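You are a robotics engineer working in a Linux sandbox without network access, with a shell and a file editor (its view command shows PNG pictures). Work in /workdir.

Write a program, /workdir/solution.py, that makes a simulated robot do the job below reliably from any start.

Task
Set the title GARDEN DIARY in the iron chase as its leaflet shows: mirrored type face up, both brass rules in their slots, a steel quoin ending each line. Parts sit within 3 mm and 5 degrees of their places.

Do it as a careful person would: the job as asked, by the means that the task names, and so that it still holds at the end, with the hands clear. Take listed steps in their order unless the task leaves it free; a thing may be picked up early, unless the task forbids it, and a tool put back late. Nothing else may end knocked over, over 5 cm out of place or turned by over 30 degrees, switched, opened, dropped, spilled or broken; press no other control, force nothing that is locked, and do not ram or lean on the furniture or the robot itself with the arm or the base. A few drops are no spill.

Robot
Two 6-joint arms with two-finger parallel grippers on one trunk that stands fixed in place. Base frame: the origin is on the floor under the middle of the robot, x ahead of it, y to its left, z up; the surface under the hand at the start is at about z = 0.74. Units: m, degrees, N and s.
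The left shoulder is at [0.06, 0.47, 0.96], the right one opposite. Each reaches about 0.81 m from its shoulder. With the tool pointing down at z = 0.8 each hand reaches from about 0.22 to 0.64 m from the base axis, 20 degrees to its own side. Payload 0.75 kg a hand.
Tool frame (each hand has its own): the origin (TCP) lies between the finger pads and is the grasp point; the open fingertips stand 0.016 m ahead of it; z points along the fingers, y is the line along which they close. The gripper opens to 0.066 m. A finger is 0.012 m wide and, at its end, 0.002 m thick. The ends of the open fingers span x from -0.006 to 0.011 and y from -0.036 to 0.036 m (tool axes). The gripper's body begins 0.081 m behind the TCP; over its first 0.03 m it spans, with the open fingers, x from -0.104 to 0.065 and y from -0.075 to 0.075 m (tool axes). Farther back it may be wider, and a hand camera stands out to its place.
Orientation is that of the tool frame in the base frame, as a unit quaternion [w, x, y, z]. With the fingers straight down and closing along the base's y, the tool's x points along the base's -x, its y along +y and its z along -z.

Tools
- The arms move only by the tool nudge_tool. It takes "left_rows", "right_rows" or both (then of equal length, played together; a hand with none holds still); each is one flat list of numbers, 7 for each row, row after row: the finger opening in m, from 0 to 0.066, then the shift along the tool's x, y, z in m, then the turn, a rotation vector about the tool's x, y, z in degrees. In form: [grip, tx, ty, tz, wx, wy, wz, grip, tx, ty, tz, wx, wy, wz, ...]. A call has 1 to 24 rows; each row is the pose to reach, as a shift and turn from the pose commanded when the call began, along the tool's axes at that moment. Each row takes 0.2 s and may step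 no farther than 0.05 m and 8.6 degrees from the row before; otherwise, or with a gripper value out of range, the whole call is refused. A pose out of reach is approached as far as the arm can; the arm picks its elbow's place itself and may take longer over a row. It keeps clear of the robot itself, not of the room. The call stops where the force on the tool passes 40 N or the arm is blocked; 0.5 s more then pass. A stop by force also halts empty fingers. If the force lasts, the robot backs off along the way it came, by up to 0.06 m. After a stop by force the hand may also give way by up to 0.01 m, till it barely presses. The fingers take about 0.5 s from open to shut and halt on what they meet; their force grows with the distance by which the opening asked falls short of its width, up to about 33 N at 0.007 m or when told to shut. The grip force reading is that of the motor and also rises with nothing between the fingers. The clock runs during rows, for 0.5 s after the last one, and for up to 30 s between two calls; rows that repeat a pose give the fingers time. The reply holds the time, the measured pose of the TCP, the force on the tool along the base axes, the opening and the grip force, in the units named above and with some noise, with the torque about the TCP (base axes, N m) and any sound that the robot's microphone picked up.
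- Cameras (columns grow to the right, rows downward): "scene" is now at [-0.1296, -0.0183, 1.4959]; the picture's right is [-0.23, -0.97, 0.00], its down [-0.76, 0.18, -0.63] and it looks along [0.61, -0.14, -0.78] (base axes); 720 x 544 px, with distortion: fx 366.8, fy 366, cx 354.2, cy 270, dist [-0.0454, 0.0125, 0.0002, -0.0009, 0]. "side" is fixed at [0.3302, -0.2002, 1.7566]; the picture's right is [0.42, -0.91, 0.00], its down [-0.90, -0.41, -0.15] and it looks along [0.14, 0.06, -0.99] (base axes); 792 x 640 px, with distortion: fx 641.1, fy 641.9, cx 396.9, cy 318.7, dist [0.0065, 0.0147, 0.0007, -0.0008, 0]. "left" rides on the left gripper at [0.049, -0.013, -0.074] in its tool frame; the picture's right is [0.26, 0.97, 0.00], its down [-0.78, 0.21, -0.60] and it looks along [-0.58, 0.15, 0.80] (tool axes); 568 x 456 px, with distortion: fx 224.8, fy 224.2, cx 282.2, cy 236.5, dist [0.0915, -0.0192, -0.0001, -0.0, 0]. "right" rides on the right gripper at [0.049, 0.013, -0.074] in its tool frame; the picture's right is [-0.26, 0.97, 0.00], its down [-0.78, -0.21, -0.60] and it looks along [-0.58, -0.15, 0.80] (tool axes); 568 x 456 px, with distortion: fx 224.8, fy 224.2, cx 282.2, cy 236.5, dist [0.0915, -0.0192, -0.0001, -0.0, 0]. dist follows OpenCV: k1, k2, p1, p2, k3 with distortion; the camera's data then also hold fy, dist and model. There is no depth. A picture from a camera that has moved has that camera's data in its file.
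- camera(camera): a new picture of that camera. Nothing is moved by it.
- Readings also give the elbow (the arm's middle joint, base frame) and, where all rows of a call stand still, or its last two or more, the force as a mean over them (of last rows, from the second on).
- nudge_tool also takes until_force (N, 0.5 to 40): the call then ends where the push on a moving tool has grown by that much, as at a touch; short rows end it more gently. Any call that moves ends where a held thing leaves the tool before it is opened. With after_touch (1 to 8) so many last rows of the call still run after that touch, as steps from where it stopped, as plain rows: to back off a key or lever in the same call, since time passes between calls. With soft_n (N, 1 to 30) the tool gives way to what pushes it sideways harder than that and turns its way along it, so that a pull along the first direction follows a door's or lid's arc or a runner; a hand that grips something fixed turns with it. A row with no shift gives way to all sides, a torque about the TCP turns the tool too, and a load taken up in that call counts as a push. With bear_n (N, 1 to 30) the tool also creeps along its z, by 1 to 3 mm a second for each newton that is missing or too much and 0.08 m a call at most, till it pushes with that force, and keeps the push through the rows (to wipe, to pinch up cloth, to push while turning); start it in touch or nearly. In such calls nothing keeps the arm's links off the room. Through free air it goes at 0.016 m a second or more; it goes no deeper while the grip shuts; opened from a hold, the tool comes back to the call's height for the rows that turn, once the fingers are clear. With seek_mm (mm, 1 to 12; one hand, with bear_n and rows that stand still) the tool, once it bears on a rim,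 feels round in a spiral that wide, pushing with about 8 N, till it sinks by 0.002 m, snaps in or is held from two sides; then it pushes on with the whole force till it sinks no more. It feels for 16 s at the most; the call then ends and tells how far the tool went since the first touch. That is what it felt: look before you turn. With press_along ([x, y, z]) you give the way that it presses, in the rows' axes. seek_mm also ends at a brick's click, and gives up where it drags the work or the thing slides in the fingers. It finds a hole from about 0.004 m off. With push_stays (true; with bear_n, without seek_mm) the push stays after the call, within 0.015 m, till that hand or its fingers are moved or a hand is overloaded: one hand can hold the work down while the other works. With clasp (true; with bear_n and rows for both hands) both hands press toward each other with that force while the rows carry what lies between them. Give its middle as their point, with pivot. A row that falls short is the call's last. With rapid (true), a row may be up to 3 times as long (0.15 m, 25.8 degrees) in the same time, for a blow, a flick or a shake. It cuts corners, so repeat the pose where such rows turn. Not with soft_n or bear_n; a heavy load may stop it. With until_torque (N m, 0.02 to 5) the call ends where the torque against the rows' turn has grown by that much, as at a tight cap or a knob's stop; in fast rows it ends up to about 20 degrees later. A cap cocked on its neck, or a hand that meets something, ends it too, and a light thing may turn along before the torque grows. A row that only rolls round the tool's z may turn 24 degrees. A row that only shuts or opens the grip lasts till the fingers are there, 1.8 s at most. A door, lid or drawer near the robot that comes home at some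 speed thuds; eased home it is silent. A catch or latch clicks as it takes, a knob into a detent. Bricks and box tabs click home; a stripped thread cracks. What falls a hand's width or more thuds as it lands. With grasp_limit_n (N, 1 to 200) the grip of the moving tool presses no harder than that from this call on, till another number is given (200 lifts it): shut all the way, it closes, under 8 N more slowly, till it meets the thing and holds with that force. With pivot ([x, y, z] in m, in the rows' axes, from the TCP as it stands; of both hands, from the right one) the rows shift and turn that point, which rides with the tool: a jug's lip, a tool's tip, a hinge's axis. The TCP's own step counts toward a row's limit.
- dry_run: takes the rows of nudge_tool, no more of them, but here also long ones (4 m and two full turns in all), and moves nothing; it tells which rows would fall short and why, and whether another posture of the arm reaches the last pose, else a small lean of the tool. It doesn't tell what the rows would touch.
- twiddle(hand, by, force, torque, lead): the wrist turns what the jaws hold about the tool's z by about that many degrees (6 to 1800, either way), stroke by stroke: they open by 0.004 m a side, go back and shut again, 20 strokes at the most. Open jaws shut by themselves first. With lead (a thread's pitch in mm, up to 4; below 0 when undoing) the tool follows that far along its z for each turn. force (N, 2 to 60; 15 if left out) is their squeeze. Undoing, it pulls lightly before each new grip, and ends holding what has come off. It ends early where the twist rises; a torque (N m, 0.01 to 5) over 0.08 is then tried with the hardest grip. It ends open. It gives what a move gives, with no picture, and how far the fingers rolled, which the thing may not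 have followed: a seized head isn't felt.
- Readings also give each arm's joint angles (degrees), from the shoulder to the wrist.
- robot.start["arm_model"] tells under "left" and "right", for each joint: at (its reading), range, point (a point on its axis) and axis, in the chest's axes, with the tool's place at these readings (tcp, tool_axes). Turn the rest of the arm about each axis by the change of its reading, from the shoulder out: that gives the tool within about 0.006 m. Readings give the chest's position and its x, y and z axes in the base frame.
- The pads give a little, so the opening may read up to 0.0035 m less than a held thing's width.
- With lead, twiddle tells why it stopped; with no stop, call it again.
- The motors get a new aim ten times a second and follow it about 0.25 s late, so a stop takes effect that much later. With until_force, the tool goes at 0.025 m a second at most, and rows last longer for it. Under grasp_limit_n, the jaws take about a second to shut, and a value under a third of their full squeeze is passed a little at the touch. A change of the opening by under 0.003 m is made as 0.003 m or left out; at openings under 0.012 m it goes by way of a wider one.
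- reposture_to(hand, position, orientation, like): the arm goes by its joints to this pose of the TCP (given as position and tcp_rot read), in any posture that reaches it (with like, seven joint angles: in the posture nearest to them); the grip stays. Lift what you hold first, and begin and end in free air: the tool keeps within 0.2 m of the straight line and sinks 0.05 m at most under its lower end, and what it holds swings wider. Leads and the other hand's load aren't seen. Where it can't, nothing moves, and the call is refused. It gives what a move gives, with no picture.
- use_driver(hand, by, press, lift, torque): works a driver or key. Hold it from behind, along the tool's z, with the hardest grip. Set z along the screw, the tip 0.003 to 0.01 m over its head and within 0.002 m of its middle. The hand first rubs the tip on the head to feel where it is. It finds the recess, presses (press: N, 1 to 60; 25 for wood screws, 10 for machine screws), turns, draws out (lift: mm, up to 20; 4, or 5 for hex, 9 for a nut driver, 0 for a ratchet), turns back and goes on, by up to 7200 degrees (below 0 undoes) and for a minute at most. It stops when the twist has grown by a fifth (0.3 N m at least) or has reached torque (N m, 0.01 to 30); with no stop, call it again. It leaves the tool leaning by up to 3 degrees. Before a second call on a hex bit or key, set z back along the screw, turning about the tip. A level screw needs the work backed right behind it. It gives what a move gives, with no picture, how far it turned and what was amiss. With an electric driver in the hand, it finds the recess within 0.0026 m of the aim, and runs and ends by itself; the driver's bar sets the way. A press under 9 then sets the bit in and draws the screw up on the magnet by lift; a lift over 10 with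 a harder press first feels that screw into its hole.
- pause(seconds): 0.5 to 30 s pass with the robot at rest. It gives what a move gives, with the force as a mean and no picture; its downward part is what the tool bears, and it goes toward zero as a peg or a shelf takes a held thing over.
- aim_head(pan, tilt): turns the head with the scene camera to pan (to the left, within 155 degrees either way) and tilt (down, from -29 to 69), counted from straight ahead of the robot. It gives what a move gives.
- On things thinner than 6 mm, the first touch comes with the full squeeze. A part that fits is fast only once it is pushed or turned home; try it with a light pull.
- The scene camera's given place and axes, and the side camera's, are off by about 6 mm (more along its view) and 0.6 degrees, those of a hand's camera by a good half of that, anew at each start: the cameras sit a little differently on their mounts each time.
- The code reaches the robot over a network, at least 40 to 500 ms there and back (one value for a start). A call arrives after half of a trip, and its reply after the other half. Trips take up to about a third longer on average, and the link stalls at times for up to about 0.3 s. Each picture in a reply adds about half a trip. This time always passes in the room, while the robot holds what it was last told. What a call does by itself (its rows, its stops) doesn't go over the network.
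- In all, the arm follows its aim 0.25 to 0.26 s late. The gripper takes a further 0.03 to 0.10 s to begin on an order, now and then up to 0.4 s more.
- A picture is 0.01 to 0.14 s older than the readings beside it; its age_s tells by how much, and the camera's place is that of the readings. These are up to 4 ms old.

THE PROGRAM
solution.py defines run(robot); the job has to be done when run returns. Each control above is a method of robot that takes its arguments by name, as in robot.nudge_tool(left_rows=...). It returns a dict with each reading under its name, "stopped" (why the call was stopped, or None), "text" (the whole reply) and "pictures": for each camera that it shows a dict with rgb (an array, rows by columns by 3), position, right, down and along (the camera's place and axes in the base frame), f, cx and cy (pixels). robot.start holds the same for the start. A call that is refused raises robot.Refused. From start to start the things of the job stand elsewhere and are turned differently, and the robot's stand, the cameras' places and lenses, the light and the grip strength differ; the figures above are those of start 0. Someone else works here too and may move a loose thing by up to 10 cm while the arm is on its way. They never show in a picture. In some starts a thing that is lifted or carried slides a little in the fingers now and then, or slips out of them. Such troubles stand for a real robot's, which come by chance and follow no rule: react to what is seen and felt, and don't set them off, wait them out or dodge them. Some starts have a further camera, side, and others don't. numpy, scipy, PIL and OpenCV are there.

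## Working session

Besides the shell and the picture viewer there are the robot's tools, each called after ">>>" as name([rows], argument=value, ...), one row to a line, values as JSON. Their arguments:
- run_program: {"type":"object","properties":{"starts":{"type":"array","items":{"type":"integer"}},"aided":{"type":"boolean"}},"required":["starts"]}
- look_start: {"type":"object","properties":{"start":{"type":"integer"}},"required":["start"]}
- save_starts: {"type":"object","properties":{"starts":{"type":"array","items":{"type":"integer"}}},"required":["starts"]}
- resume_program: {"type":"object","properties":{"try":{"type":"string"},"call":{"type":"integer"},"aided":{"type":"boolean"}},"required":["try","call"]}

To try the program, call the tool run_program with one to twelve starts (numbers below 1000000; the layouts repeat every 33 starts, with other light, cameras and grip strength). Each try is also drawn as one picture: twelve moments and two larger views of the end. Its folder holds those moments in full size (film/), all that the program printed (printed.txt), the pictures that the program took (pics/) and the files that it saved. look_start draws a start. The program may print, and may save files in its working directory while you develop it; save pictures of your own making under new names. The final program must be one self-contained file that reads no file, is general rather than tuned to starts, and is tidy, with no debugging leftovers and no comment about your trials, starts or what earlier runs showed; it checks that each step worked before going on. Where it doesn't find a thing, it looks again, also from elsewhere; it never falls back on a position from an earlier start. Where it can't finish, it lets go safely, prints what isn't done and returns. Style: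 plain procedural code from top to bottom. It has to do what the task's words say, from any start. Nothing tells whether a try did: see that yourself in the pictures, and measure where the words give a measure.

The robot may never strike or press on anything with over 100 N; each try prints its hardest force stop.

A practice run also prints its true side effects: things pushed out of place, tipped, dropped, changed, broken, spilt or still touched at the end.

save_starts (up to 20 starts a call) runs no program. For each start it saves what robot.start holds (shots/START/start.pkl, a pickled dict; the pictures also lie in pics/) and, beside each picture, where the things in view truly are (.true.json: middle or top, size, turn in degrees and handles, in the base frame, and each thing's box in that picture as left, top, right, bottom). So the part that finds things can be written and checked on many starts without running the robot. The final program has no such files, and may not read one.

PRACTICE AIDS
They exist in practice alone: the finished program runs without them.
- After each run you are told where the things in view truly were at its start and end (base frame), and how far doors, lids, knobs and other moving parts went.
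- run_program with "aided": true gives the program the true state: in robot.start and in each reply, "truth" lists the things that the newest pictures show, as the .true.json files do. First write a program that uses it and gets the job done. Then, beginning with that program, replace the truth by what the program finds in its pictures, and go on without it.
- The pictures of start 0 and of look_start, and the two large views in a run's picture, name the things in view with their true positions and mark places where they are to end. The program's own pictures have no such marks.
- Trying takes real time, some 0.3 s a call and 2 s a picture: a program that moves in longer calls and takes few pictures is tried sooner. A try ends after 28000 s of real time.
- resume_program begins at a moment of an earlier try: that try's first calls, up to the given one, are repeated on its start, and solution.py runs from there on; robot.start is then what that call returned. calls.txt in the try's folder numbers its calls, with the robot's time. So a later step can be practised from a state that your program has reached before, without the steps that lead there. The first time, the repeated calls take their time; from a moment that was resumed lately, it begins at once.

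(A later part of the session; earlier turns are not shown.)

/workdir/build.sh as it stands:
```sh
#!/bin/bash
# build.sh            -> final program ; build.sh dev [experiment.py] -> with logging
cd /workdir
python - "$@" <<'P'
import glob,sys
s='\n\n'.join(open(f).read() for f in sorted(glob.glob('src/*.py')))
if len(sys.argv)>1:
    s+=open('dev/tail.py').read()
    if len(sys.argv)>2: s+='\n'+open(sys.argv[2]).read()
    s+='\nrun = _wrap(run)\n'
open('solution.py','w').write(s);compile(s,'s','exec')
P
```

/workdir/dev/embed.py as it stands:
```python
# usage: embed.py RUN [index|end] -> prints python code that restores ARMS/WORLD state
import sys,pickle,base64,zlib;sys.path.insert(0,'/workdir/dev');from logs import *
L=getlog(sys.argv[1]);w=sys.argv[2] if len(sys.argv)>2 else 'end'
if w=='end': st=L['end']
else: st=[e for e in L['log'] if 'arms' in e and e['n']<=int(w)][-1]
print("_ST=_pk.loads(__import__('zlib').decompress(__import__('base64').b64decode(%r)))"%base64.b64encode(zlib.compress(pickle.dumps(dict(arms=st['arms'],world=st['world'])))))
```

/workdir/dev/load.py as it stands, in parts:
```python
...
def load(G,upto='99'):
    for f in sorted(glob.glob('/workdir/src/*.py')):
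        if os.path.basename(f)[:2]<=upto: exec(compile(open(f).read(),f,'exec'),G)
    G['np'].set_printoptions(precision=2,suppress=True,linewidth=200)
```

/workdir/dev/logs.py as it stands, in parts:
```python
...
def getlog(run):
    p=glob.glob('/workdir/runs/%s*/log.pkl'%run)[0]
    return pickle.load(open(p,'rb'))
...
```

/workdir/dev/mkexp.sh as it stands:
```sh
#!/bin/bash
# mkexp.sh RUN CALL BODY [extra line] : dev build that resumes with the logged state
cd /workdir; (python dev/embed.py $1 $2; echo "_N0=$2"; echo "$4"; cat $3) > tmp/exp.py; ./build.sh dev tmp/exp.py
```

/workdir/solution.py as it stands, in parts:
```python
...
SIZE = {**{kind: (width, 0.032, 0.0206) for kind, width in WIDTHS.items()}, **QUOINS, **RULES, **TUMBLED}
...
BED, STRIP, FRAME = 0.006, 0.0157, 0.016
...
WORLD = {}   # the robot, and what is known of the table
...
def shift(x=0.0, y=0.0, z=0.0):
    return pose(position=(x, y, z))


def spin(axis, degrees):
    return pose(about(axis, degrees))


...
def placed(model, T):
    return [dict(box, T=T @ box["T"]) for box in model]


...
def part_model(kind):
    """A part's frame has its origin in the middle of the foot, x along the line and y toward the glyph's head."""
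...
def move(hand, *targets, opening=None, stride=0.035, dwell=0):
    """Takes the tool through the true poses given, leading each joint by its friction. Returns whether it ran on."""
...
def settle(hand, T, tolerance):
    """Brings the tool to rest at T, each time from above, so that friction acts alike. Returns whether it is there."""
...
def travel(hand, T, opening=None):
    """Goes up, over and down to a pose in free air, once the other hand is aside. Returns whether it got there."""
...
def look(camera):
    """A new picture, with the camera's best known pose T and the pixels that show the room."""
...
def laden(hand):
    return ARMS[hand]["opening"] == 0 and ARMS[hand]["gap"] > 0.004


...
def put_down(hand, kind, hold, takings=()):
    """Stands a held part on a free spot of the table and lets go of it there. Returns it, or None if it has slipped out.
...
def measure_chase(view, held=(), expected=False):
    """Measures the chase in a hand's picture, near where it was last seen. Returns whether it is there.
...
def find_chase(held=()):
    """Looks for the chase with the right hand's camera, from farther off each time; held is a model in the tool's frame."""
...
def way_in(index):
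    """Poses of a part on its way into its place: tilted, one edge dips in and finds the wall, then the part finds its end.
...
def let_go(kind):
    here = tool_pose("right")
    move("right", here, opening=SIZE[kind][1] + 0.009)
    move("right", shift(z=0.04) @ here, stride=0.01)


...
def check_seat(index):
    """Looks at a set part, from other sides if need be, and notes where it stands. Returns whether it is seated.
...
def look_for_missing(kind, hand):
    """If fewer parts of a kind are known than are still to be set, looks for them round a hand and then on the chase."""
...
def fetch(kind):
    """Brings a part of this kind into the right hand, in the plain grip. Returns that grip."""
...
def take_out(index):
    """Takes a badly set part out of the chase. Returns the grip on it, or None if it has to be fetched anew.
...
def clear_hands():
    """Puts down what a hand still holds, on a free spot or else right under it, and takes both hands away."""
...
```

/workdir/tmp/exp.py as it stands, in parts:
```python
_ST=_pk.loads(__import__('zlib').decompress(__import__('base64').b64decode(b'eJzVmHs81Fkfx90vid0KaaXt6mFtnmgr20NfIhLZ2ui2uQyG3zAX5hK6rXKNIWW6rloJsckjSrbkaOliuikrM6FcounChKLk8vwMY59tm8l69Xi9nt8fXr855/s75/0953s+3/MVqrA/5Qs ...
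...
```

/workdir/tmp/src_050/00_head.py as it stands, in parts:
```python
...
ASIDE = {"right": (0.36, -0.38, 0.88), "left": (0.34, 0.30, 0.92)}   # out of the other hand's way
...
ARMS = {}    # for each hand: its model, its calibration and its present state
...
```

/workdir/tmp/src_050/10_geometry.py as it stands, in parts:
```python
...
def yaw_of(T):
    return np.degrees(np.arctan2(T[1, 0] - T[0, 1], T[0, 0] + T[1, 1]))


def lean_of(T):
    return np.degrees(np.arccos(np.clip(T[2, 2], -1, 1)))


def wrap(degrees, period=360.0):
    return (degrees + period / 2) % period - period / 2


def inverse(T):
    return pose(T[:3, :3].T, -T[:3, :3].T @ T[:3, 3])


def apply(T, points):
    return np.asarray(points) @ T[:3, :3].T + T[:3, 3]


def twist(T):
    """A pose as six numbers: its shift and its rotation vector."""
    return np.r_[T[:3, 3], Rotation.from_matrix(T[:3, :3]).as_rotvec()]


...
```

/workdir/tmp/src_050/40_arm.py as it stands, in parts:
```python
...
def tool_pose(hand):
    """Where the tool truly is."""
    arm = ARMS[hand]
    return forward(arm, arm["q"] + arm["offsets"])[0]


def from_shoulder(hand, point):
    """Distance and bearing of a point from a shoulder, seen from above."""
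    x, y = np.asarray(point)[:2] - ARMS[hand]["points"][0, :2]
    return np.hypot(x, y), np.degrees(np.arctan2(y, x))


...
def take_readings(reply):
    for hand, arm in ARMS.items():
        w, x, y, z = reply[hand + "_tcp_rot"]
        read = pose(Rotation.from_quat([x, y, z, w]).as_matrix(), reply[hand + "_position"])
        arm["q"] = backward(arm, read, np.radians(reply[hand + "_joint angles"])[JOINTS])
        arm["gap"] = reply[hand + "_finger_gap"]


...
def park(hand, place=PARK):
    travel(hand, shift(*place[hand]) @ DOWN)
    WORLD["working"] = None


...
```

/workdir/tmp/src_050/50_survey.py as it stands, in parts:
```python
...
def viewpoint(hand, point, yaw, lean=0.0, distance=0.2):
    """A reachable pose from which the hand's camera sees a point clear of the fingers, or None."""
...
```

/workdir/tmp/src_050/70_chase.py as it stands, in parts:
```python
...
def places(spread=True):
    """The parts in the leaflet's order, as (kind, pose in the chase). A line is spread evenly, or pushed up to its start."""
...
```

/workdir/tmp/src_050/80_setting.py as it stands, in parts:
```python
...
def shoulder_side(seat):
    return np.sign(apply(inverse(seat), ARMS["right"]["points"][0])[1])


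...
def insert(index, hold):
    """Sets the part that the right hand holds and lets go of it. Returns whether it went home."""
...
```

```bash
cd /workdir && export OPENBLAS_NUM_THREADS=1; cat > tmp/ri2.py <<'E'
# rule strokes: lateral place (toward the wall +) of the rule's foot at the start and after each call of the stroke
import sys;sys.path.insert(0,'/workdir/dev');from load import *;load(globals(),'99');from logs import *
for r in sorted(x for a in sys.argv[1:] for x in glob.glob('/workdir/runs/%s*'%a)):
    r=os.path.basename(r)
    try: L=getlog(r)['log']
    except Exception: continue
    idx=None;C=None;calls=[];prev=None
    for e in L:
        if e['k']=='in' and e['name']=='insert': idx,hold=e['a'][0],e['a'][1];ARMS.update(e['arms'])
        if e['k']=='out' and e.get('chase') is not None: C=e['chase']
        if e['k']=='call': calls.append(e)
        if e['k']=='move':
            if idx in (13,14) and len(e['targets'])==9:
                seat=C@places()[idx][1];side=shoulder_side(seat);arm=ARMS['right'];s=''
                Ts=[prev['T']]
                for c in calls:
                    take_readings(c['r']);Ts.append(tool_pose('right'))
                for T in Ts:
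                    P=inverse(seat)@T@inverse(hold);t=twist(P);tip=apply(P,(0.075,0,0))
                    s+=' (w%5.1f tip%5.1f z%5.1f)'%(side*t[1]*1e3,side*tip[1]*1e3,t[2]*1e3)
                rr,b=from_shoulder('right',seat[:3,3])
                print(r[:3],r[9:],idx,'%4d'%e['n'],'r%.2f'%rr,'ang%4.0f'%abs(wrap(yaw_of(seat)-b,180)),'outer' if side*places()[idx][1][1,3]>0 else 'inner',s,'FAIL'*bool(t[2]>0.002))
            prev=e;calls=[]
        if e['k']=='out' and e['name']=='insert': idx=None
E
python tmp/ri2.py 035 045 048 051 | cut -c1-200
```

```text
035 260 13  320 r0.50 ang  34 inner  (w -3.1 tip -4.2 z 19.0) (w  0.2 tip -0.7 z  5.3) (w -0.1 tip  0.5 z -2.9) (w  0.1 tip  0.2 z -3.5) (w  0.1 tip  0.2 z -3.4) 
035 260 14  352 r0.45 ang  20 outer  (w -3.3 tip -4.3 z 19.9) (w -0.4 tip -1.5 z  5.4) (w -0.7 tip -0.3 z -2.8) (w -0.9 tip -0.9 z -3.7) (w -0.2 tip -0.3 z -3.3) 
035 261 13  345 r0.50 ang  33 inner  (w -3.5 tip -4.2 z 20.3) (w  3.7 tip  3.3 z  6.6) (w  1.3 tip  2.1 z  3.0) (w -0.3 tip -0.3 z -5.0) (w -0.5 tip -0.4 z -3.7) 
035 261 14  374 r0.45 ang  19 outer  (w -1.6 tip -2.8 z 19.1) (w -0.3 tip -1.1 z  5.8) (w -0.2 tip -0.0 z -2.4) (w  0.0 tip  0.2 z -2.9) (w  0.0 tip  0.2 z -2.8) 
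035 262 13  336 r0.43 ang  49 outer  (w -2.0 tip -2.8 z 19.0) (w  3.5 tip  2.6 z  6.3) (w -0.5 tip  0.1 z -1.5) (w -0.5 tip -0.1 z -3.7) 
035 262 14  366 r0.53 ang  58 inner  (w -3.1 tip -4.4 z 19.4) (w  2.7 tip  2.2 z  6.9) (w  0.2 tip  1.0 z  1.0) (w  0.4 tip  0.6 z -3.0) (w  0.3 tip  0.3 z -3.1) 
035 263 13  402 r0.50 ang  31 inner  (w -2.1 tip -3.1 z 20.0) (w  3.6 tip  3.0 z  6.5) (w  0.2 tip  0.5 z  3.1) (w -0.1 tip -0.3 z -3.9) (w -0.0 tip  0.1 z -3.5) 
035 263 14  437 r0.44 ang  17 outer  (w -2.7 tip -3.8 z 20.3) (w  0.5 tip -0.6 z  5.9) (w  0.1 tip  0.3 z -3.0) (w -0.2 tip -0.2 z -3.4) (w -0.1 tip  0.1 z -3.0) 
035 264 13  346 r0.53 ang  46 inner  (w -2.5 tip -3.2 z 19.0) (w  3.8 tip  3.6 z  7.4) (w  1.4 tip  2.6 z  5.5) (w -0.2 tip -0.4 z -3.9) (w -0.2 tip -0.4 z -3.8) 
035 264 14  376 r0.45 ang  35 outer  (w -2.1 tip -2.8 z 19.5) (w  2.8 tip  1.9 z  7.4) (w -0.1 tip  0.1 z -0.9) (w -0.4 tip -0.6 z -3.8) (w -0.3 tip -0.5 z -3.6) 
035 265 13  369 r0.51 ang  41 inner  (w -1.3 tip -2.1 z 19.0) (w  3.4 tip  2.9 z  7.3) (w -0.2 tip  0.3 z  1.4) (w  0.1 tip -0.2 z -2.7) 
035 265 14  399 r0.44 ang  28 outer  (w -2.0 tip -2.6 z 19.4) (w  2.7 tip  2.1 z  6.5) (w -0.5 tip -0.5 z -0.5) (w -0.7 tip -0.7 z -3.0) (w -0.7 tip -0.7 z -2.9) 
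035 266 13  392 r0.52 ang  48 inner  (w -1.3 tip -2.4 z 17.5) (w  2.6 tip  1.9 z  8.0) (w -0.6 tip -0.5 z -2.3) (w -0.4 tip -0.5 z -2.4) 
035 266 14  432 r0.44 ang  37 outer  (w -0.4 tip -1.3 z 19.3) (w  2.7 tip  2.0 z  6.3) (w -0.7 tip -0.5 z -2.7) (w -0.4 tip -0.6 z -1.9) (w -0.4 tip -0.6 z -2.0) 
035 267 13  352 r0.53 ang  74 inner  (w -2.4 tip -3.3 z 19.6) (w  1.1 tip  0.8 z  7.9) (w -0.6 tip -0.0 z  3.2) (w -0.6 tip -0.6 z -2.5) (w -0.8 tip -0.7 z -2.2) 
035 267 14  384 r0.42 ang  68 outer  (w -1.9 tip -2.6 z 18.6) (w  2.1 tip  1.6 z  6.3) (w -1.0 tip -0.5 z -0.4) (w -0.4 tip -0.2 z -3.3) (w -0.4 tip -0.2 z -3.2) 
035 279 13  350 r0.53 ang  51 inner  (w -3.6 tip -4.2 z 19.4) (w  5.6 tip  4.6 z  6.3) (w -0.3 tip -0.3 z -2.5) (w  0.5 tip  0.2 z -3.2) (w  0.4 tip  0.1 z -3.2) 
035 279 14  383 r0.44 ang  41 outer  (w -3.6 tip -4.4 z 20.0) (w  0.3 tip -0.0 z  6.4) (w -0.3 tip -0.1 z -3.5) (w -0.2 tip -0.2 z -3.2) (w -0.2 tip -0.2 z -3.2) 
035 280 13  406 r0.48 ang  17 outer  (w -3.0 tip -4.1 z 18.4) (w  0.4 tip -0.1 z  7.2) (w  0.3 tip  0.4 z  1.0) (w  0.4 tip  0.4 z -0.4) 
035 280 14  445 r0.53 ang  29 inner  (w -2.1 tip -3.0 z 19.6) (w  4.8 tip  3.8 z  8.2) (w -0.7 tip -0.8 z -4.4) (w -0.4 tip -0.3 z -2.7) (w -0.4 tip -0.3 z -2.6) 
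035 288 13  358 r0.52 ang  46 inner  (w -1.8 tip -3.1 z 20.3) (w -0.0 tip -0.6 z  5.8) (w -0.7 tip -0.9 z -3.3) (w -0.3 tip -0.7 z -3.5) (w -0.4 tip -0.8 z -3.4) 
035 288 14  401 r0.43 ang  35 outer  (w -3.4 tip -3.8 z 18.3) (w  2.9 tip  2.2 z  4.0) (w -1.2 tip -1.2 z -3.4) (w -0.6 tip -0.7 z -3.2) 
035 291 13  344 r0.52 ang  61 inner  (w -3.8 tip -4.5 z 19.8) (w  0.7 tip -0.6 z  8.2) (w -0.1 tip  0.2 z -1.7) (w -0.0 tip  0.1 z -1.8) (w -0.1 tip  0.1 z -1.8) 
035 291 14  381 r0.42 ang  52 outer  (w -2.1 tip -3.2 z 18.9) (w  4.0 tip  3.4 z  6.7) (w -0.8 tip -0.5 z  0.6) (w -0.3 tip -0.3 z -3.2) (w -0.3 tip -0.3 z -3.2) 
045 400 13  333 r0.52 ang  47 inner  (w -3.7 tip -4.5 z 19.6) (w  2.7 tip  2.0 z  7.8) (w  0.1 tip  0.4 z  1.9) (w -0.1 tip -0.1 z -3.2) (w  0.2 tip  0.6 z -2.9) 
045 400 14  361 r0.43 ang  35 outer  (w -2.6 tip -3.5 z 19.6) (w  3.4 tip  3.2 z  6.0) (w  0.2 tip  0.4 z -1.3) (w  0.4 tip  0.6 z -3.1) (w  0.4 tip  0.6 z -3.0) 
045 401 13  331 r0.52 ang  51 inner  (w -2.9 tip -3.9 z 19.7) (w  4.2 tip  3.3 z  7.5) (w -0.3 tip -0.3 z -2.4) (w -0.2 tip -0.4 z -2.1) (w -0.2 tip -0.4 z -2.1) 
045 401 14  360 r0.43 ang  41 outer  (w -3.0 tip -3.7 z 20.5) (w  4.6 tip  3.8 z  6.1) (w -0.4 tip -0.4 z -2.8) (w  0.2 tip  0.4 z -2.7) (w  0.1 tip  0.1 z -2.7) 
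045 402 13  376 r0.53 ang  46 inner  (w -2.4 tip -3.4 z 19.6) (w  2.8 tip  1.9 z  8.0) (w -0.2 tip -0.2 z -0.8) (w -0.2 tip -0.3 z -0.7) 
045 402 14  424 r0.44 ang  35 outer  (w -3.2 tip -3.8 z 19.5) (w  0.6 tip -0.0 z  6.9) (w -0.1 tip -0.3 z -0.4) (w  0.1 tip -0.1 z -0.2) 
045 403 13  360 r0.50 ang  36 inner  (w -2.7 tip -3.5 z 20.9) (w  0.4 tip  0.4 z  6.1) (w -0.2 tip -0.1 z -2.6) (w -0.1 tip -0.1 z -1.6) (w -0.1 tip -0.1 z -1.7) 
045 403 14  392 r0.44 ang  22 outer  (w -3.1 tip -3.9 z 19.0) (w  5.5 tip  4.9 z  7.2) (w -0.3 tip -0.3 z -2.5) (w -0.1 tip -0.2 z -2.2) 
045 404 13  331 r0.42 ang  37 outer  (w -2.1 tip -3.3 z 19.0) (w  4.2 tip  3.1 z  7.2) (w -0.9 tip -0.8 z -4.0) (w -0.3 tip -0.5 z -2.9) 
045 404 14  368 r0.51 ang  49 inner  (w -3.5 tip -4.6 z 19.5) (w  4.1 tip  3.2 z  7.5) (w -0.2 tip  0.4 z -2.4) (w  0.2 tip  0.3 z -2.3) (w  0.1 tip  0.2 z -2.3) 
045 405 13  344 r0.52 ang  47 inner  (w -3.8 tip -5.0 z 20.5) (w  4.5 tip  3.8 z  7.6) (w -0.0 tip  0.1 z -2.5) (w  0.4 tip  0.2 z -2.3) (w  0.3 tip  0.3 z -2.3) 
045 405 14  375 r0.44 ang  36 outer  (w -3.1 tip -4.1 z 20.8) (w  0.2 tip -0.2 z  6.9) (w -0.2 tip -0.3 z -3.0) (w  0.3 tip  0.2 z -2.6) (w  0.4 tip  0.3 z -2.7) 
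045 406 13  343 r0.51 ang  48 inner  (w -1.1 tip -2.4 z 20.0) (w  0.0 tip -0.3 z  8.0) (w  0.2 tip  0.8 z  5.8) (w  0.5 tip  1.0 z  5.0) (w  0.4 tip  0.9 z  5.0) FAIL
045 406 13  352 r0.51 ang  47 inner  (w -0.7 tip -1.6 z 18.4) (w  3.4 tip  2.6 z 10.2) (w -0.7 tip -0.7 z -1.0) (w -0.7 tip -1.0 z -0.9) 
045 406 14  389 r0.42 ang  36 outer  (w -3.1 tip -4.2 z 20.3) (w  5.1 tip  4.3 z  5.5) (w -0.6 tip -0.5 z -1.5) (w -0.1 tip  0.0 z -1.7) 
045 407 13  413 r0.46 ang  31 outer  (w -2.7 tip -3.5 z 19.8) (w  4.8 tip  4.0 z  8.7) (w -0.5 tip -0.3 z -3.2) (w -0.3 tip -0.3 z -2.7) (w -0.4 tip -0.4 z -2.7) 
045 407 14  452 r0.53 ang  43 inner  (w -2.9 tip -3.8 z 19.0) (w  3.1 tip  2.8 z  7.6) (w -0.4 tip -0.2 z -2.9) (w -0.3 tip -0.3 z -2.7) 
045 408 13  358 r0.43 ang  50 outer  (w -3.4 tip -4.2 z 20.1) (w  3.4 tip  2.3 z 11.3) (w -1.0 tip -0.7 z -2.3) (w -0.3 tip -0.4 z -1.4) (w -0.4 tip -0.4 z -1.3) 
045 408 14  394 r0.53 ang  59 inner  (w -3.5 tip -4.5 z 19.2) (w  4.0 tip  3.1 z  8.4) (w  0.0 tip  0.8 z -2.4) (w  0.6 tip  0.9 z -1.7) 
045 409 13  353 r0.43 ang  45 outer  (w -1.0 tip -1.9 z 19.5) (w  3.1 tip  2.7 z  6.3) (w -0.2 tip  0.4 z  0.3) (w -0.2 tip -0.2 z -4.3) (w -0.3 tip -0.3 z -4.0) 
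045 409 14  385 r0.52 ang  55 inner  (w -2.9 tip -3.8 z 18.6) (w  2.4 tip  1.7 z  7.7) (w -0.6 tip  0.2 z  1.8) (w -0.2 tip -0.0 z -2.9) (w -0.0 tip  0.1 z -2.9) 
045 410 13  358 r0.45 ang  29 outer  (w -4.0 tip -4.2 z 19.3) (w  6.3 tip  5.2 z  9.7) (w  0.2 tip  0.4 z -5.3) (w  0.1 tip  0.2 z -3.0) 
045 410 14  393 r0.52 ang  41 inner  (w -3.6 tip -4.1 z 19.6) (w  5.5 tip  4.4 z  7.4) (w  0.3 tip  0.6 z -3.7) (w  0.3 tip  0.6 z -2.2) (w  0.3 tip  0.6 z -2.1) 
045 411 13  338 r0.52 ang  51 inner  (w -3.2 tip -4.0 z 20.2) (w  3.6 tip  2.6 z  7.9) (w -0.3 tip -0.1 z -3.0) (w  0.1 tip  0.3 z -2.1) (w  0.1 tip  0.3 z -2.0) 
045 411 14  371 r0.43 ang  40 outer  (w -3.1 tip -3.8 z 19.9) (w  4.1 tip  3.0 z 12.4) (w -0.8 tip -0.8 z -0.1) (w -0.6 tip -0.7 z -0.2) (w -0.6 tip -0.7 z -0.1) 
048 414 13  356 r0.52 ang  49 inner  (w -3.2 tip -4.2 z 18.3) (w  2.7 tip  2.5 z  8.4) (w  0.7 tip  1.1 z  1.8) (w  1.7 tip  1.6 z -1.2) (w  1.7 tip  1.6 z -1.1) 
048 414 13  365 r0.51 ang  48 inner  (w -3.4 tip -4.0 z 19.6) (w  2.1 tip  1.4 z  8.1) (w  1.0 tip  1.4 z  0.3) (w  1.7 tip  1.5 z -2.0) (w  1.7 tip  1.5 z -1.8) 
048 414 13  375 r0.51 ang  47 inner  (w -3.7 tip -4.9 z 19.5) (w  4.1 tip  3.8 z  6.5) (w  0.0 tip  0.5 z  2.0) (w  1.3 tip  1.2 z -2.2) (w  1.4 tip  1.4 z -1.8) 
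048 414 13  384 r0.51 ang  47 inner  (w -2.3 tip -3.3 z 20.0) (w  4.0 tip  3.5 z  6.8) (w  0.1 tip  0.8 z  1.7) (w  1.5 tip  1.3 z -2.0) (w  1.6 tip  1.3 z -1.5) 
048 414 13  392 r0.50 ang  46 inner  (w -1.8 tip -2.5 z 20.1) (w  2.2 tip  1.1 z  7.1) (w  0.9 tip  1.2 z  1.1) (w  2.0 tip  1.4 z -2.8) (w  2.0 tip  1.4 z -2.0) 
048 414 13  401 r0.50 ang  45 inner  (w -1.9 tip -2.8 z 19.7) (w  3.6 tip  3.3 z  6.9) (w  0.8 tip  1.4 z -0.4) (w  1.7 tip  1.5 z -3.2) (w  1.8 tip  1.6 z -2.7) 
048 414 13  423 r0.49 ang  44 inner  (w -2.6 tip -4.0 z 19.6) (w  3.5 tip  3.0 z  6.7) (w -0.1 tip  0.1 z -0.0) (w -0.0 tip  0.2 z -4.5) (w -0.1 tip  0.3 z -3.7) 
048 414 14  451 r0.41 ang  32 outer  (w -2.9 tip -3.5 z 19.8) (w  3.3 tip  2.8 z  6.6) (w -0.9 tip -0.8 z -0.0) (w -0.2 tip -0.0 z -4.0) (w -0.2 tip -0.2 z -3.1) 
048 432 13  365 r0.56 ang  56 inner  (w -2.2 tip -2.8 z 18.5) (w  2.6 tip  2.7 z  8.0) (w  0.1 tip  0.8 z  1.9) (w -0.1 tip  0.3 z -2.3) (w -0.1 tip  0.3 z -2.2) 
048 432 14  397 r0.46 ang  48 outer  (w -1.7 tip -2.3 z 19.7) (w  2.2 tip  1.7 z  7.6) (w -0.4 tip -0.1 z -1.0) (w -1.0 tip -1.2 z -4.0) (w -0.4 tip -0.5 z -3.5) 
051 440 13  375 r0.46 ang  31 outer  (w -1.9 tip -2.7 z 19.1) (w  0.8 tip  0.1 z  6.7) (w  0.3 tip  0.5 z -2.4) (w  0.3 tip  0.2 z -2.3) 
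051 440 14  412 r0.53 ang  44 inner  (w -2.9 tip -3.5 z 19.8) (w  3.8 tip  2.7 z  7.6) (w -6.9 tip -6.3 z  4.7) (w -4.0 tip -4.4 z  4.2) FAIL
051 440 14  427 r0.53 ang  43 inner  (w -1.1 tip -2.0 z 19.0) (w  5.0 tip  4.1 z  7.7) (w -0.1 tip  0.3 z -1.1) (w  0.1 tip -0.0 z -1.1) 
051 441 13  351 r0.42 ang  58 outer  (w -2.4 tip -3.3 z 18.2) (w  5.2 tip  4.4 z  6.0) (w -2.1 tip -1.5 z -4.7) (w -2.1 tip -1.9 z -2.8) 
051 441 14  388 r0.53 ang  66 inner  (w -1.9 tip -2.8 z 19.7) (w  3.5 tip  2.2 z 10.4) (w -8.7 tip -8.3 z  9.0) (w -6.0 tip -6.5 z  8.7) (w -6.0 tip -6.5 z  8.7) FAIL
051 441 14  404 r0.53 ang  66 inner  (w -1.8 tip -2.8 z 20.0) (w  1.9 tip  1.0 z 10.6) (w -9.7 tip -9.2 z  9.3) (w -6.5 tip -6.8 z  8.9) (w -6.5 tip -6.8 z  8.9) FAIL
051 441 14  419 r0.53 ang  66 inner  (w -3.2 tip -4.1 z 20.6) (w  3.9 tip  2.5 z  9.4) (w -8.0 tip -7.6 z  8.0) (w -5.3 tip -5.7 z  7.7) (w -5.3 tip -5.7 z  7.7) FAIL
051 441 14  445 r0.53 ang  66 inner  (w -2.8 tip -3.8 z 20.0) (w  3.1 tip  2.0 z 11.2) (w -7.8 tip -7.4 z  9.7) (w -6.1 tip -6.6 z  9.3) (w -6.1 tip -6.6 z  9.3) FAIL
051 441 14  460 r0.53 ang  66 inner  (w -1.1 tip -2.0 z 18.5) (w  3.1 tip  1.9 z  9.2) (w -9.5 tip -8.7 z  8.3) (w -5.7 tip -6.0 z  8.1) FAIL
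051 441 14  475 r0.53 ang  66 inner  (w -2.6 tip -3.7 z 20.0) (w  3.2 tip  2.1 z  9.4) (w -8.1 tip -7.4 z  7.5) (w -5.5 tip -6.0 z  7.4) (w -5.5 tip -6.0 z  7.4) FAIL
051 441 14  500 r0.53 ang  66 inner  (w -2.5 tip -3.5 z 19.3) (w  1.0 tip  0.9 z 10.8) (w -0.0 tip  0.8 z  4.8) (w  0.1 tip  0.9 z  4.1) FAIL
051 441 14  509 r0.53 ang  66 inner  (w -1.9 tip -2.6 z 20.1) (w  1.2 tip  1.3 z  9.0) (w  0.0 tip  0.7 z  3.0) (w  0.1 tip  0.6 z  2.8) (w  0.1 tip  0.6 z  2.8) FAIL
051 441 14  525 r0.53 ang  66 inner  (w -1.7 tip -2.5 z 19.4) (w  0.7 tip  0.6 z 12.0) (w -0.1 tip  0.6 z  4.1) (w -0.1 tip  0.3 z  3.8) (w -0.1 tip  0.3 z  3.9) FAIL
051 441 14  534 r0.53 ang  66 inner  (w -1.4 tip -2.3 z 18.4) (w  2.1 tip -0.1 z 16.9) (w  0.0 tip  0.7 z  4.7) (w -0.0 tip  0.4 z  3.9) FAIL
051 441 14  561 r0.53 ang  66 inner  (w -1.4 tip -2.5 z 19.8) (w  3.8 tip  2.7 z  9.1) (w -0.4 tip  0.2 z  3.4) (w  0.4 tip  0.5 z -1.8) (w  0.4 tip  0.6 z -1.8) 
```

```bash
cd /workdir
cat > tmp/stroke_body.py <<'E'
_V = dict(
 old=((10, 3.5, 4, 10, 4), (10, 3.5, -4, 10, 4), (10, -5, -5, 10, 4), (10, -4, -9, 4, 4), (-10, -3, -9, 4, 4),
      (-10, -3, -10, 4, 0), (-10, 0, -14, 0, 0), (11, 0, -14, 0, 0), (-9, 0, -14, 0, 0), (1, 0, -12, 0, 0)),
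 deep=((10, 4, 4, 10, 4), (10, 4, -8, 10, 4), (10, -8, -9, 10, 4), (10, -6, -11, 4, 4), (-10, -5, -11, 3, 4),
      (-10, -4, -12, 2, 0), (-10, -2, -15, 0, 0), (11, -2, -15, 0, 0), (-9, -2, -15, 0, 0), (1, 0, -12, 0, 0)),
)
_V.update(globals().get('_MORE', {}))
def _poses(index, steps):
    kind, place = places(spread=False)[index]
    seat = WORLD["chase"] @ place; side = shoulder_side(seat)
    corner = np.array(SIZE[kind]) * (0.5, 0.5 * side, 0)
    return [seat @ shift(*corner + (-end / 1000, -side * wall / 1000, STRIP - BED + height / 1000))
            @ spin("x", -side * roll) @ spin("y", pitch) @ shift(*-corner) for end, wall, height, roll, pitch in steps]
def _where(index, hold):
    seat = WORLD['chase'] @ places()[index][1]; side = shoulder_side(seat); P = inverse(seat) @ tool_pose('right') @ inverse(hold)
    tip = apply(P, (0.075, side * 0.004, 0)) - (0.075, side * 0.004, 0); t = twist(P)
    return '%.0f,%.1f,%.1f|p%.1f' % (tip[0] * 1e3, side * tip[1] * 1e3, tip[2] * 1e3, np.degrees(t[4])), t[2], t[0]
def run(robot):
    ARMS.update(_ST['arms']); WORLD.update(_ST['world']); WORLD.update(robot=robot); index = _INDEX
    try:
        for name in _ORDER:
            hold = fetch('rule'); held = placed(part_model('rule'), inverse(hold))
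            if not (travel('right', shift(z=0.018) @ way_in(index)[0] @ shift(x=-0.025) @ hold) and laden('right')):
                look_for_missing('rule', 'right'); continue
            measure_chase(look('right'), placed(held, tool_pose('right')), True)
            first, *rest = (T @ hold for T in _poses(index, _V[name]))
            ok = settle('right', first, 0.0015); out = [_where(index, hold)[0]]
            if not laden('right'):
                look_for_missing('rule', 'right'); continue
            for part in ([[T] for T in rest] if _STEPWISE else [rest]):
                move('right', *part, stride=0.002, dwell=0 if _STEPWISE else 1); out.append(_where(index, hold)[0])
            _, z, u = _where(index, hold); res = 'HIGH'
            if z < 0.002:
                let_go('rule'); WORLD['set'][index] = places()[index][1]
                res = 'ok' if check_seat(index) else 'UNSEATED'
                print(robot.n, name, res, *out); take_out(index)
            else:
                print(robot.n, name, res, *out); put_down('right', 'rule', hold); find_chase()
    except Trouble as t: print('TROUBLE', t)
    clear_hands()
E
dev/mkexp.sh 051_start441 355 tmp/stroke_body.py '_INDEX=14; _STEPWISE=True; _ORDER=["old","deep"]*5'
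```

```text
(no output)
```

>>> resume_program(try="051_start441", call=355)

```text
start 441: the program ran to its end; ended at 1412 s after 303 calls; force stops 0; side effects: none; picture: runs/052_start441/film.png
truly, at the start (base frame, m): iron chase middle [0.579, -0.147, 0.748], turned 160.0 degrees; letter g type middle [0.516, 0.113, 0.756], turned -109.0 degrees; letter a type middle [0.534, -0.342, 0.756], turned -101.0 degrees; letter r type middle [0.569, 0.045, 0.756], turned -111.0 degrees; letter d type middle [0.597, -0.401, 0.756], turned -89.0 degrees; letter e type middle [0.463, 0.182, 0.756], turned -100.0 degrees; letter n type middle [0.462, -0.39, 0.756], turned -96.0 degrees; leaf ornament middle [0.457, -0.444, 0.756], turned -101.0 degrees; letter d type middle [0.437, 0.077, 0.756], turned -104.0 degrees; letter i type middle [0.602, -0.347, 0.756], turned -90.0 degrees; letter a type middle [0.529, 0.166, 0.756], turned -102.0 degrees; letter r type middle [0.525, -0.449, 0.756], turned -96.0 degrees; letter y type middle [0.45, 0.13, 0.756], turned -104.0 degrees; leaf ornament middle [0.53, -0.395, 0.756], turned -96.0 degrees; brass rule middle [0.543, -0.501, 0.756], turned -5.0 degrees; steel quoin middle [0.503, 0.061, 0.755], turned -108.0 degrees
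truly, at the end (base frame, m): iron chase middle [0.429, -0.176, 0.748], turned 156.0 degrees; letter g type middle [0.354, -0.172, 0.758], turned 156.0 degrees; letter a type middle [0.378, -0.183, 0.758], turned 156.0 degrees; letter r type middle [0.448, -0.154, 0.758], turned 156.0 degrees; letter d type middle [0.42, -0.201, 0.758], turned 156.0 degrees; letter e type middle [0.439, -0.209, 0.758], turned 156.0 degrees; letter n type middle [0.46, -0.219, 0.758], turned 156.0 degrees; leaf ornament middle [0.373, -0.121, 0.758], turned 156.0 degrees; letter d type middle [0.391, -0.129, 0.758], turned 156.0 degrees; letter i type middle [0.408, -0.136, 0.758], turned 156.0 degrees; letter a type middle [0.426, -0.144, 0.758], turned 156.0 degrees; letter r type middle [0.4, -0.192, 0.758], turned 156.0 degrees; letter y type middle [0.467, -0.162, 0.758], turned 156.0 degrees; leaf ornament middle [0.485, -0.17, 0.758], turned 156.0 degrees; brass rule middle [0.404, -0.233, 0.758], turned 156.0 degrees; steel quoin middle [0.503, 0.061, 0.755], turned -108.0 degrees
387 old HIGH -10,-3.2,12.8|p4.1 -11,-4.2,7.1|p4.2 -10,0.7,7.2|p4.2 -12,1.6,5.1|p4.1 3,0.9,4.7|p4.4 4,-0.6,9.3|p0.6 3,-5.2,8.6|p0.8 -4,-9.7,9.1|p0.4 -1,-6.8,8.3|p1.1 -1,-7.8,9.1|p0.4
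413 deep HIGH -11,-4.1,14.5|p3.9 -12,-5.5,5.2|p4.3 -10,1.9,5.5|p4.2 -12,2.3,5.5|p4.4 -8,2.5,4.4|p5.3 -4,0.9,8.8|p1.4 -4,-2.0,9.4|p0.8 -9,-6.5,9.4|p0.6 -2,-4.6,8.8|p1.0 -2,-5.7,9.5|p0.6
441 old ok -9,-3.4,13.8|p3.9 -12,-3.8,7.8|p4.0 -11,2.9,5.8|p4.2 -14,2.6,4.6|p4.4 3,1.3,4.5|p4.5 4,-0.3,8.7|p0.8 3,-0.9,4.1|p0.5 -2,-0.7,0.3|p-0.5 -1,-0.7,-0.9|p0.5 -1,-0.8,-0.5|p0.3
471 deep ok -11,-3.8,12.7|p3.9 -11,-3.9,4.3|p3.8 -12,5.0,4.5|p3.9 -15,4.9,4.4|p4.2 2,3.0,3.0|p4.5 4,0.9,8.0|p0.7 3,-0.0,-1.5|p0.4 2,-0.2,-0.9|p-0.4 2,-0.2,-1.4|p0.1 2,-0.2,-1.3|p-0.1
501 old ok -10,-4.0,13.4|p3.9 -10,-4.5,7.0|p4.0 -11,3.2,6.4|p3.8 -15,4.3,2.6|p4.3 3,3.3,2.4|p4.5 4,1.1,7.1|p0.5 3,-0.9,2.2|p0.4 -2,-0.6,-1.8|p-0.6 -1,-0.6,-2.1|p0.7 -1,-0.2,-2.2|p0.2
533 deep ok -12,-3.0,12.4|p4.0 -10,-4.5,4.9|p4.0 -11,5.3,5.0|p3.8 -13,5.7,1.6|p4.0 7,5.9,1.6|p4.3 8,1.8,5.9|p0.3 7,0.0,1.2|p0.4 -2,-0.0,-2.5|p-0.4 -0,0.2,-2.9|p0.5 -0,0.3,-1.1|p0.0
565 old ok -9,-3.4,13.3|p4.1 -11,-2.1,6.9|p3.9 -11,3.2,6.9|p3.9 -14,3.2,3.2|p4.1 4,3.2,2.9|p4.5 5,0.9,7.5|p0.5 4,-0.2,3.0|p0.3 -1,0.2,-0.5|p-0.7 0,0.0,-1.5|p0.3 -0,0.2,-1.1|p-0.2
593 deep HIGH -12,-4.7,13.7|p4.3 -12,-5.5,4.2|p4.4 -11,4.9,3.9|p4.3 -14,4.5,1.7|p4.4 5,4.8,1.1|p4.3 6,0.4,5.6|p0.5 4,-2.8,5.3|p0.6 -6,-6.2,5.4|p0.1 -0,-3.6,4.8|p0.9 -2,-4.2,5.3|p0.3
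622 old ok -10,-2.9,13.4|p4.3 -10,-5.5,7.6|p4.1 -10,0.1,6.7|p4.1 -13,0.8,3.8|p4.1 6,0.5,3.4|p4.5 8,-0.8,4.0|p0.5 7,-0.9,4.0|p0.2 -2,-0.7,-0.6|p-0.4 -1,-1.0,-1.5|p0.4 -1,-0.4,-1.1|p-0.1
650 deep HIGH -12,-4.0,14.2|p4.2 -11,-4.8,4.6|p4.0 -10,4.8,3.5|p4.2 -12,4.8,1.8|p4.3 7,1.6,0.8|p4.6 9,-0.3,5.7|p0.4 8,-2.8,5.5|p0.5 -4,-6.7,5.9|p0.3 1,-3.9,4.7|p0.9 -0,-4.8,5.5|p0.5
calls 658 pics 37 real 458 cpu 23
```

```bash
cd /workdir && grep -n -A22 "^def viewpoint" src/50_survey.py; grep -n -B1 -A28 "^def part_model" src/20_models.py;  grep -n -A22 "^def chase_model" src/20_models.py; cat dev/pics.py
```

```text
159:def viewpoint(hand, point, yaw, lean=0.0, distance=0.2):
160-    """A reachable pose from which the hand's camera sees a point clear of the fingers, or None."""
161-    bearing = from_shoulder(hand, point)[1]
162-    sight = ARMS[hand]["mount"] @ shift(0, -0.55 * distance, 0.835 * distance)
163-    for more in (0, 10, 20, 30, 40):
164-        rotation = (spin("z", bearing) @ spin("y", -lean - more) @ spin("z", yaw - bearing) @ DOWN)[:3, :3]
165-        T = pose(rotation, np.asarray(point) - rotation @ sight[:3, 3])
166-        T[2, 3] = max(T[2, 3], 0.82 + 0.001 * abs(lean + more))
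167-        if T[0, 3] < 0.62 and reachable(hand, T, 2):
168-            return T
169-    return None
170-
171-
172-def survey(hand):
173-    """Looks at the hand's tray from several sides and calibrates the arm on the letters there. Returns the pictures."""
174-    tray = WORLD["trays"][hand][:3, 3] + [0, 0, 0.025]
175-    bearing = from_shoulder(hand, tray)[1]
176-    views, sightings = [], []
177-    for attempt in range(3):
178-        stations = ((-0.05, 0.04, -100, 0, 0.19), (-0.03, -0.05, -70, 15, 0.21), (-0.09, 0.0, -20, -10, 0.17),
179-                    (0.03, 0.0, 0, 25, 0.23), (-0.03, 0.0, 30, 0, 0.24), (-0.03, 0.06, 75, 18, 0.19), (-0.05, -0.04, 110, 0, 0.19))
180-        for x, y, yaw, lean, distance in stations:
181-            T = viewpoint(hand, tray + [x + 0.04 * attempt, y, 0], bearing + yaw + 15 * attempt, lean, distance)
23-
24:def part_model(kind):
25-    """A part's frame has its origin in the middle of the foot, x along the line and y toward the glyph's head."""
26-    x, y, z = SIZE[kind]
27-    body = block([-x / 2, -y / 2, 0], [x / 2, y / 2, z], STEEL if kind in QUOINS else BRASS if kind in RULES else BOXWOOD)
28-    if kind not in GLYPHS:
29-        return [body]
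30-    return [body, block([-x / 2, -y / 2, z], [x / 2, y / 2, z + RELIEF], GREEN if kind == "leaf" else INK, kind)]
31-
32-
33-def chase_model():
34-    """The chase's frame has its origin on the table under its middle, x along the lines and y toward the first line."""
35-    model = [block([-INNER[0], -INNER[1], 0], [*INNER, BED], BED_COLOURS),
36-             block([-INNER[0], -CHANNEL[0], 0], [INNER[0], CHANNEL[0], STRIP], FURNITURE),
37-             block([INNER[0], -OUTER[1], 0], [*OUTER, FRAME], IRON),
38-             block([-INNER[0], INNER[1], 0], [INNER[0], OUTER[1], FRAME], IRON),
39-             block([-INNER[0], CHANNEL[1], 0], [INNER[0], SLOT[0], STRIP], FURNITURE),
40-             block([SLOT_END, SLOT[0], 0], [INNER[0], SLOT[1], STRIP], FURNITURE),
41-             block([-INNER[0], SLOT[0], 0], [-SLOT_END, SLOT[1], STRIP], FURNITURE)]
42-    return model + placed(model[2:], spin("z", 180))
43-
44-
45-def tray_model():
46-    return [block([-TRAY[0] / 2, -TRAY[1] / 2, 0], [TRAY[0] / 2, TRAY[1] / 2, TRAY_RIM], (TRAY_COLOUR, TRAY_COLOUR))]
47-
48-
49-def cast(eye, directions, model, ground):
50-    """The colours that rays from the eye meet in a model, and after how many of their lengths."""
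51-    nearest = np.full(len(directions), np.inf)
52-    colours = np.tile(np.array(ground, float), (len(directions), 1))
33:def chase_model():
34-    """The chase's frame has its origin on the table under its middle, x along the lines and y toward the first line."""
35-    model = [block([-INNER[0], -INNER[1], 0], [*INNER, BED], BED_COLOURS),
36-             block([-INNER[0], -CHANNEL[0], 0], [INNER[0], CHANNEL[0], STRIP], FURNITURE),
37-             block([INNER[0], -OUTER[1], 0], [*OUTER, FRAME], IRON),
38-             block([-INNER[0], INNER[1], 0], [INNER[0], OUTER[1], FRAME], IRON),
39-             block([-INNER[0], CHANNEL[1], 0], [INNER[0], SLOT[0], STRIP], FURNITURE),
40-             block([SLOT_END, SLOT[0], 0], [INNER[0], SLOT[1], STRIP], FURNITURE),
41-             block([-INNER[0], SLOT[0], 0], [-SLOT_END, SLOT[1], STRIP], FURNITURE)]
42-    return model + placed(model[2:], spin("z", 180))
43-
44-
45-def tray_model():
46-    return [block([-TRAY[0] / 2, -TRAY[1] / 2, 0], [TRAY[0] / 2, TRAY[1] / 2, TRAY_RIM], (TRAY_COLOUR, TRAY_COLOUR))]
47-
48-
49-def cast(eye, directions, model, ground):
50-    """The colours that rays from the eye meet in a model, and after how many of their lengths."""
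51-    nearest = np.full(len(directions), np.inf)
52-    colours = np.tile(np.array(ground, float), (len(directions), 1))
53-    for box in model:
54-        start, along = apply(inverse(box["T"]), eye), directions @ box["T"][:3, :3] + 1e-12
55-        middle, reach = -start / along, box["half"] / np.abs(along)
# pics.py RUN n1,n2,... [scale] [cols] : sheet of logged views (by call number)
import sys;sys.path.insert(0,'/workdir/dev');from logs import *
L=getlog(sys.argv[1]);ns=[int(x) for x in sys.argv[2].split(',')];f=float(sys.argv[3]) if len(sys.argv)>3 else 1;cols=int(sys.argv[4]) if len(sys.argv)>4 else min(3,len(ns))
V={e['n']:e for e in L['log'] if e['k']=='view'};ims=[]
for n in ns:
    im=cv2.resize(cv2.imdecode(V[n]['png'],1)[:,:,::-1],(int(568*f),int(456*f)),interpolation=cv2.INTER_CUBIC);cv2.putText(im,str(n),(5,20),0,.6,(0,255,0),2);ims.append(im)
while len(ims)%cols: ims.append(ims[0]*0)
cv2.imwrite('/workdir/tmp/a.png',np.vstack([np.hstack(ims[k:k+cols]) for k in range(0,len(ims),cols)]))
```

```bash
cd /workdir && python - <<'E'
s=open('tmp/stroke_body.py').read()
head=s[:s.index('def run(robot)')]
body='''
def run(robot):
    ARMS.update(_ST['arms']); WORLD.update(_ST['world']); WORLD.update(robot=robot); index = _INDEX
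    for name in _ORDER:
        hold = fetch('rule'); held = placed(part_model('rule'), inverse(hold))
        travel('right', shift(z=0.018) @ way_in(index)[0] @ shift(x=-0.025) @ hold)
        measure_chase(look('right'), placed(held, tool_pose('right')), True)
        p = (WORLD['chase'] @ places()[index][1])[:3, 3]; b = from_shoulder('left', p)[1]
        T = next(T for lean, dy in ((65, 110), (55, 110), (55, 90), (45, 90), (55, 0), (40, 0)) if (T := viewpoint('left', p + [0.0, 0, 0.01], b + dy, lean, 0.2)) is not None)
        print('observer', T[:3, 3], lean_of(T), p)
        WORLD['working'] = None; travel('left', T); WORLD['working'] = 'right'
        first, *rest = (T @ hold for T in _poses(index, _V[name]))
        settle('right', first, 0.0015); look('left'); print(robot.n, _where(index, hold)[0]); look('right')
        for T in rest:
            move('right', T, stride=0.002); look('left'); print(robot.n, _where(index, hold)[0]); look('right')
        park('left', ASIDE); WORLD['working'] = 'right'
        put_down('right', 'rule', hold); find_chase()
'''
open('tmp/watch_body.py','w').write(head+body)
E
dev/mkexp.sh 051_start441 355 tmp/watch_body.py '_INDEX=14; _ORDER=["deep"]'
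```

```text
(no output)
```

>>> resume_program(try="051_start441", call=355)

```text
start 441: the program ran to its end; ended at 931 s after 62 calls; force stops 1, the hardest at 40 N; side effects: none; picture: runs/053_start441/film.png
truly, at the start (base frame, m): iron chase middle [0.579, -0.147, 0.748], turned 160.0 degrees; letter g type middle [0.516, 0.113, 0.756], turned -109.0 degrees; letter a type middle [0.534, -0.342, 0.756], turned -101.0 degrees; letter r type middle [0.569, 0.045, 0.756], turned -111.0 degrees; letter d type middle [0.597, -0.401, 0.756], turned -89.0 degrees; letter e type middle [0.463, 0.182, 0.756], turned -100.0 degrees; letter n type middle [0.462, -0.39, 0.756], turned -96.0 degrees; leaf ornament middle [0.457, -0.444, 0.756], turned -101.0 degrees; letter d type middle [0.437, 0.077, 0.756], turned -104.0 degrees; letter i type middle [0.602, -0.347, 0.756], turned -90.0 degrees; letter a type middle [0.529, 0.166, 0.756], turned -102.0 degrees; letter r type middle [0.525, -0.449, 0.756], turned -96.0 degrees; letter y type middle [0.45, 0.13, 0.756], turned -104.0 degrees; leaf ornament middle [0.53, -0.395, 0.756], turned -96.0 degrees; brass rule middle [0.543, -0.501, 0.756], turned -5.0 degrees; steel quoin middle [0.503, 0.061, 0.755], turned -108.0 degrees
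truly, at the end (base frame, m): iron chase middle [0.428, -0.177, 0.748], turned 156.0 degrees; letter g type middle [0.353, -0.173, 0.758], turned 156.0 degrees; letter a type middle [0.377, -0.184, 0.758], turned 156.0 degrees; letter r type middle [0.447, -0.156, 0.76], turned 156.0 degrees; letter d type middle [0.418, -0.202, 0.758], turned 156.0 degrees; letter e type middle [0.437, -0.211, 0.758], turned 156.0 degrees; letter n type middle [0.459, -0.22, 0.758], turned 156.0 degrees; leaf ornament middle [0.372, -0.122, 0.758], turned 156.0 degrees; letter d type middle [0.391, -0.13, 0.758], turned 156.0 degrees; letter i type middle [0.407, -0.137, 0.759], turned 156.0 degrees; letter a type middle [0.425, -0.146, 0.759], turned 156.0 degrees; letter r type middle [0.399, -0.193, 0.758], turned 156.0 degrees; letter y type middle [0.465, -0.165, 0.761], turned 156.0 degrees; leaf ornament middle [0.483, -0.173, 0.762], turned 155.0 degrees; brass rule middle [0.403, -0.234, 0.758], turned 156.0 degrees; steel quoin middle [0.503, 0.061, 0.755], turned -108.0 degrees
observer [ 0.44 -0.07  0.88] 140.0 [ 0.46 -0.12  0.75]
381 -10,-4.6,14.4|p4.1
384 -12,-5.5,4.1|p4.1
387 -10,5.2,3.0|p4.2
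390 -16,5.4,1.7|p4.4
393 -12,8.1,1.7|p4.7
396 -8,4.8,5.6|p1.0
399 -9,1.8,6.2|p0.5
402 -14,-0.6,6.3|p0.4
405 -13,-1.3,5.0|p1.2
408 -14,-1.3,5.7|p0.7
STOPPED 410 stopped in row 6 (right hand): the force on the tool passed its limit at 40 N (the readings are from after the
calls 417 pics 24 real 93 cpu 4
```

```bash
cd /workdir; python dev/pics.py 053_start441 381,382,384,385,387,388,393,394,399,400 0.62 4
```

```text
(no output)
```

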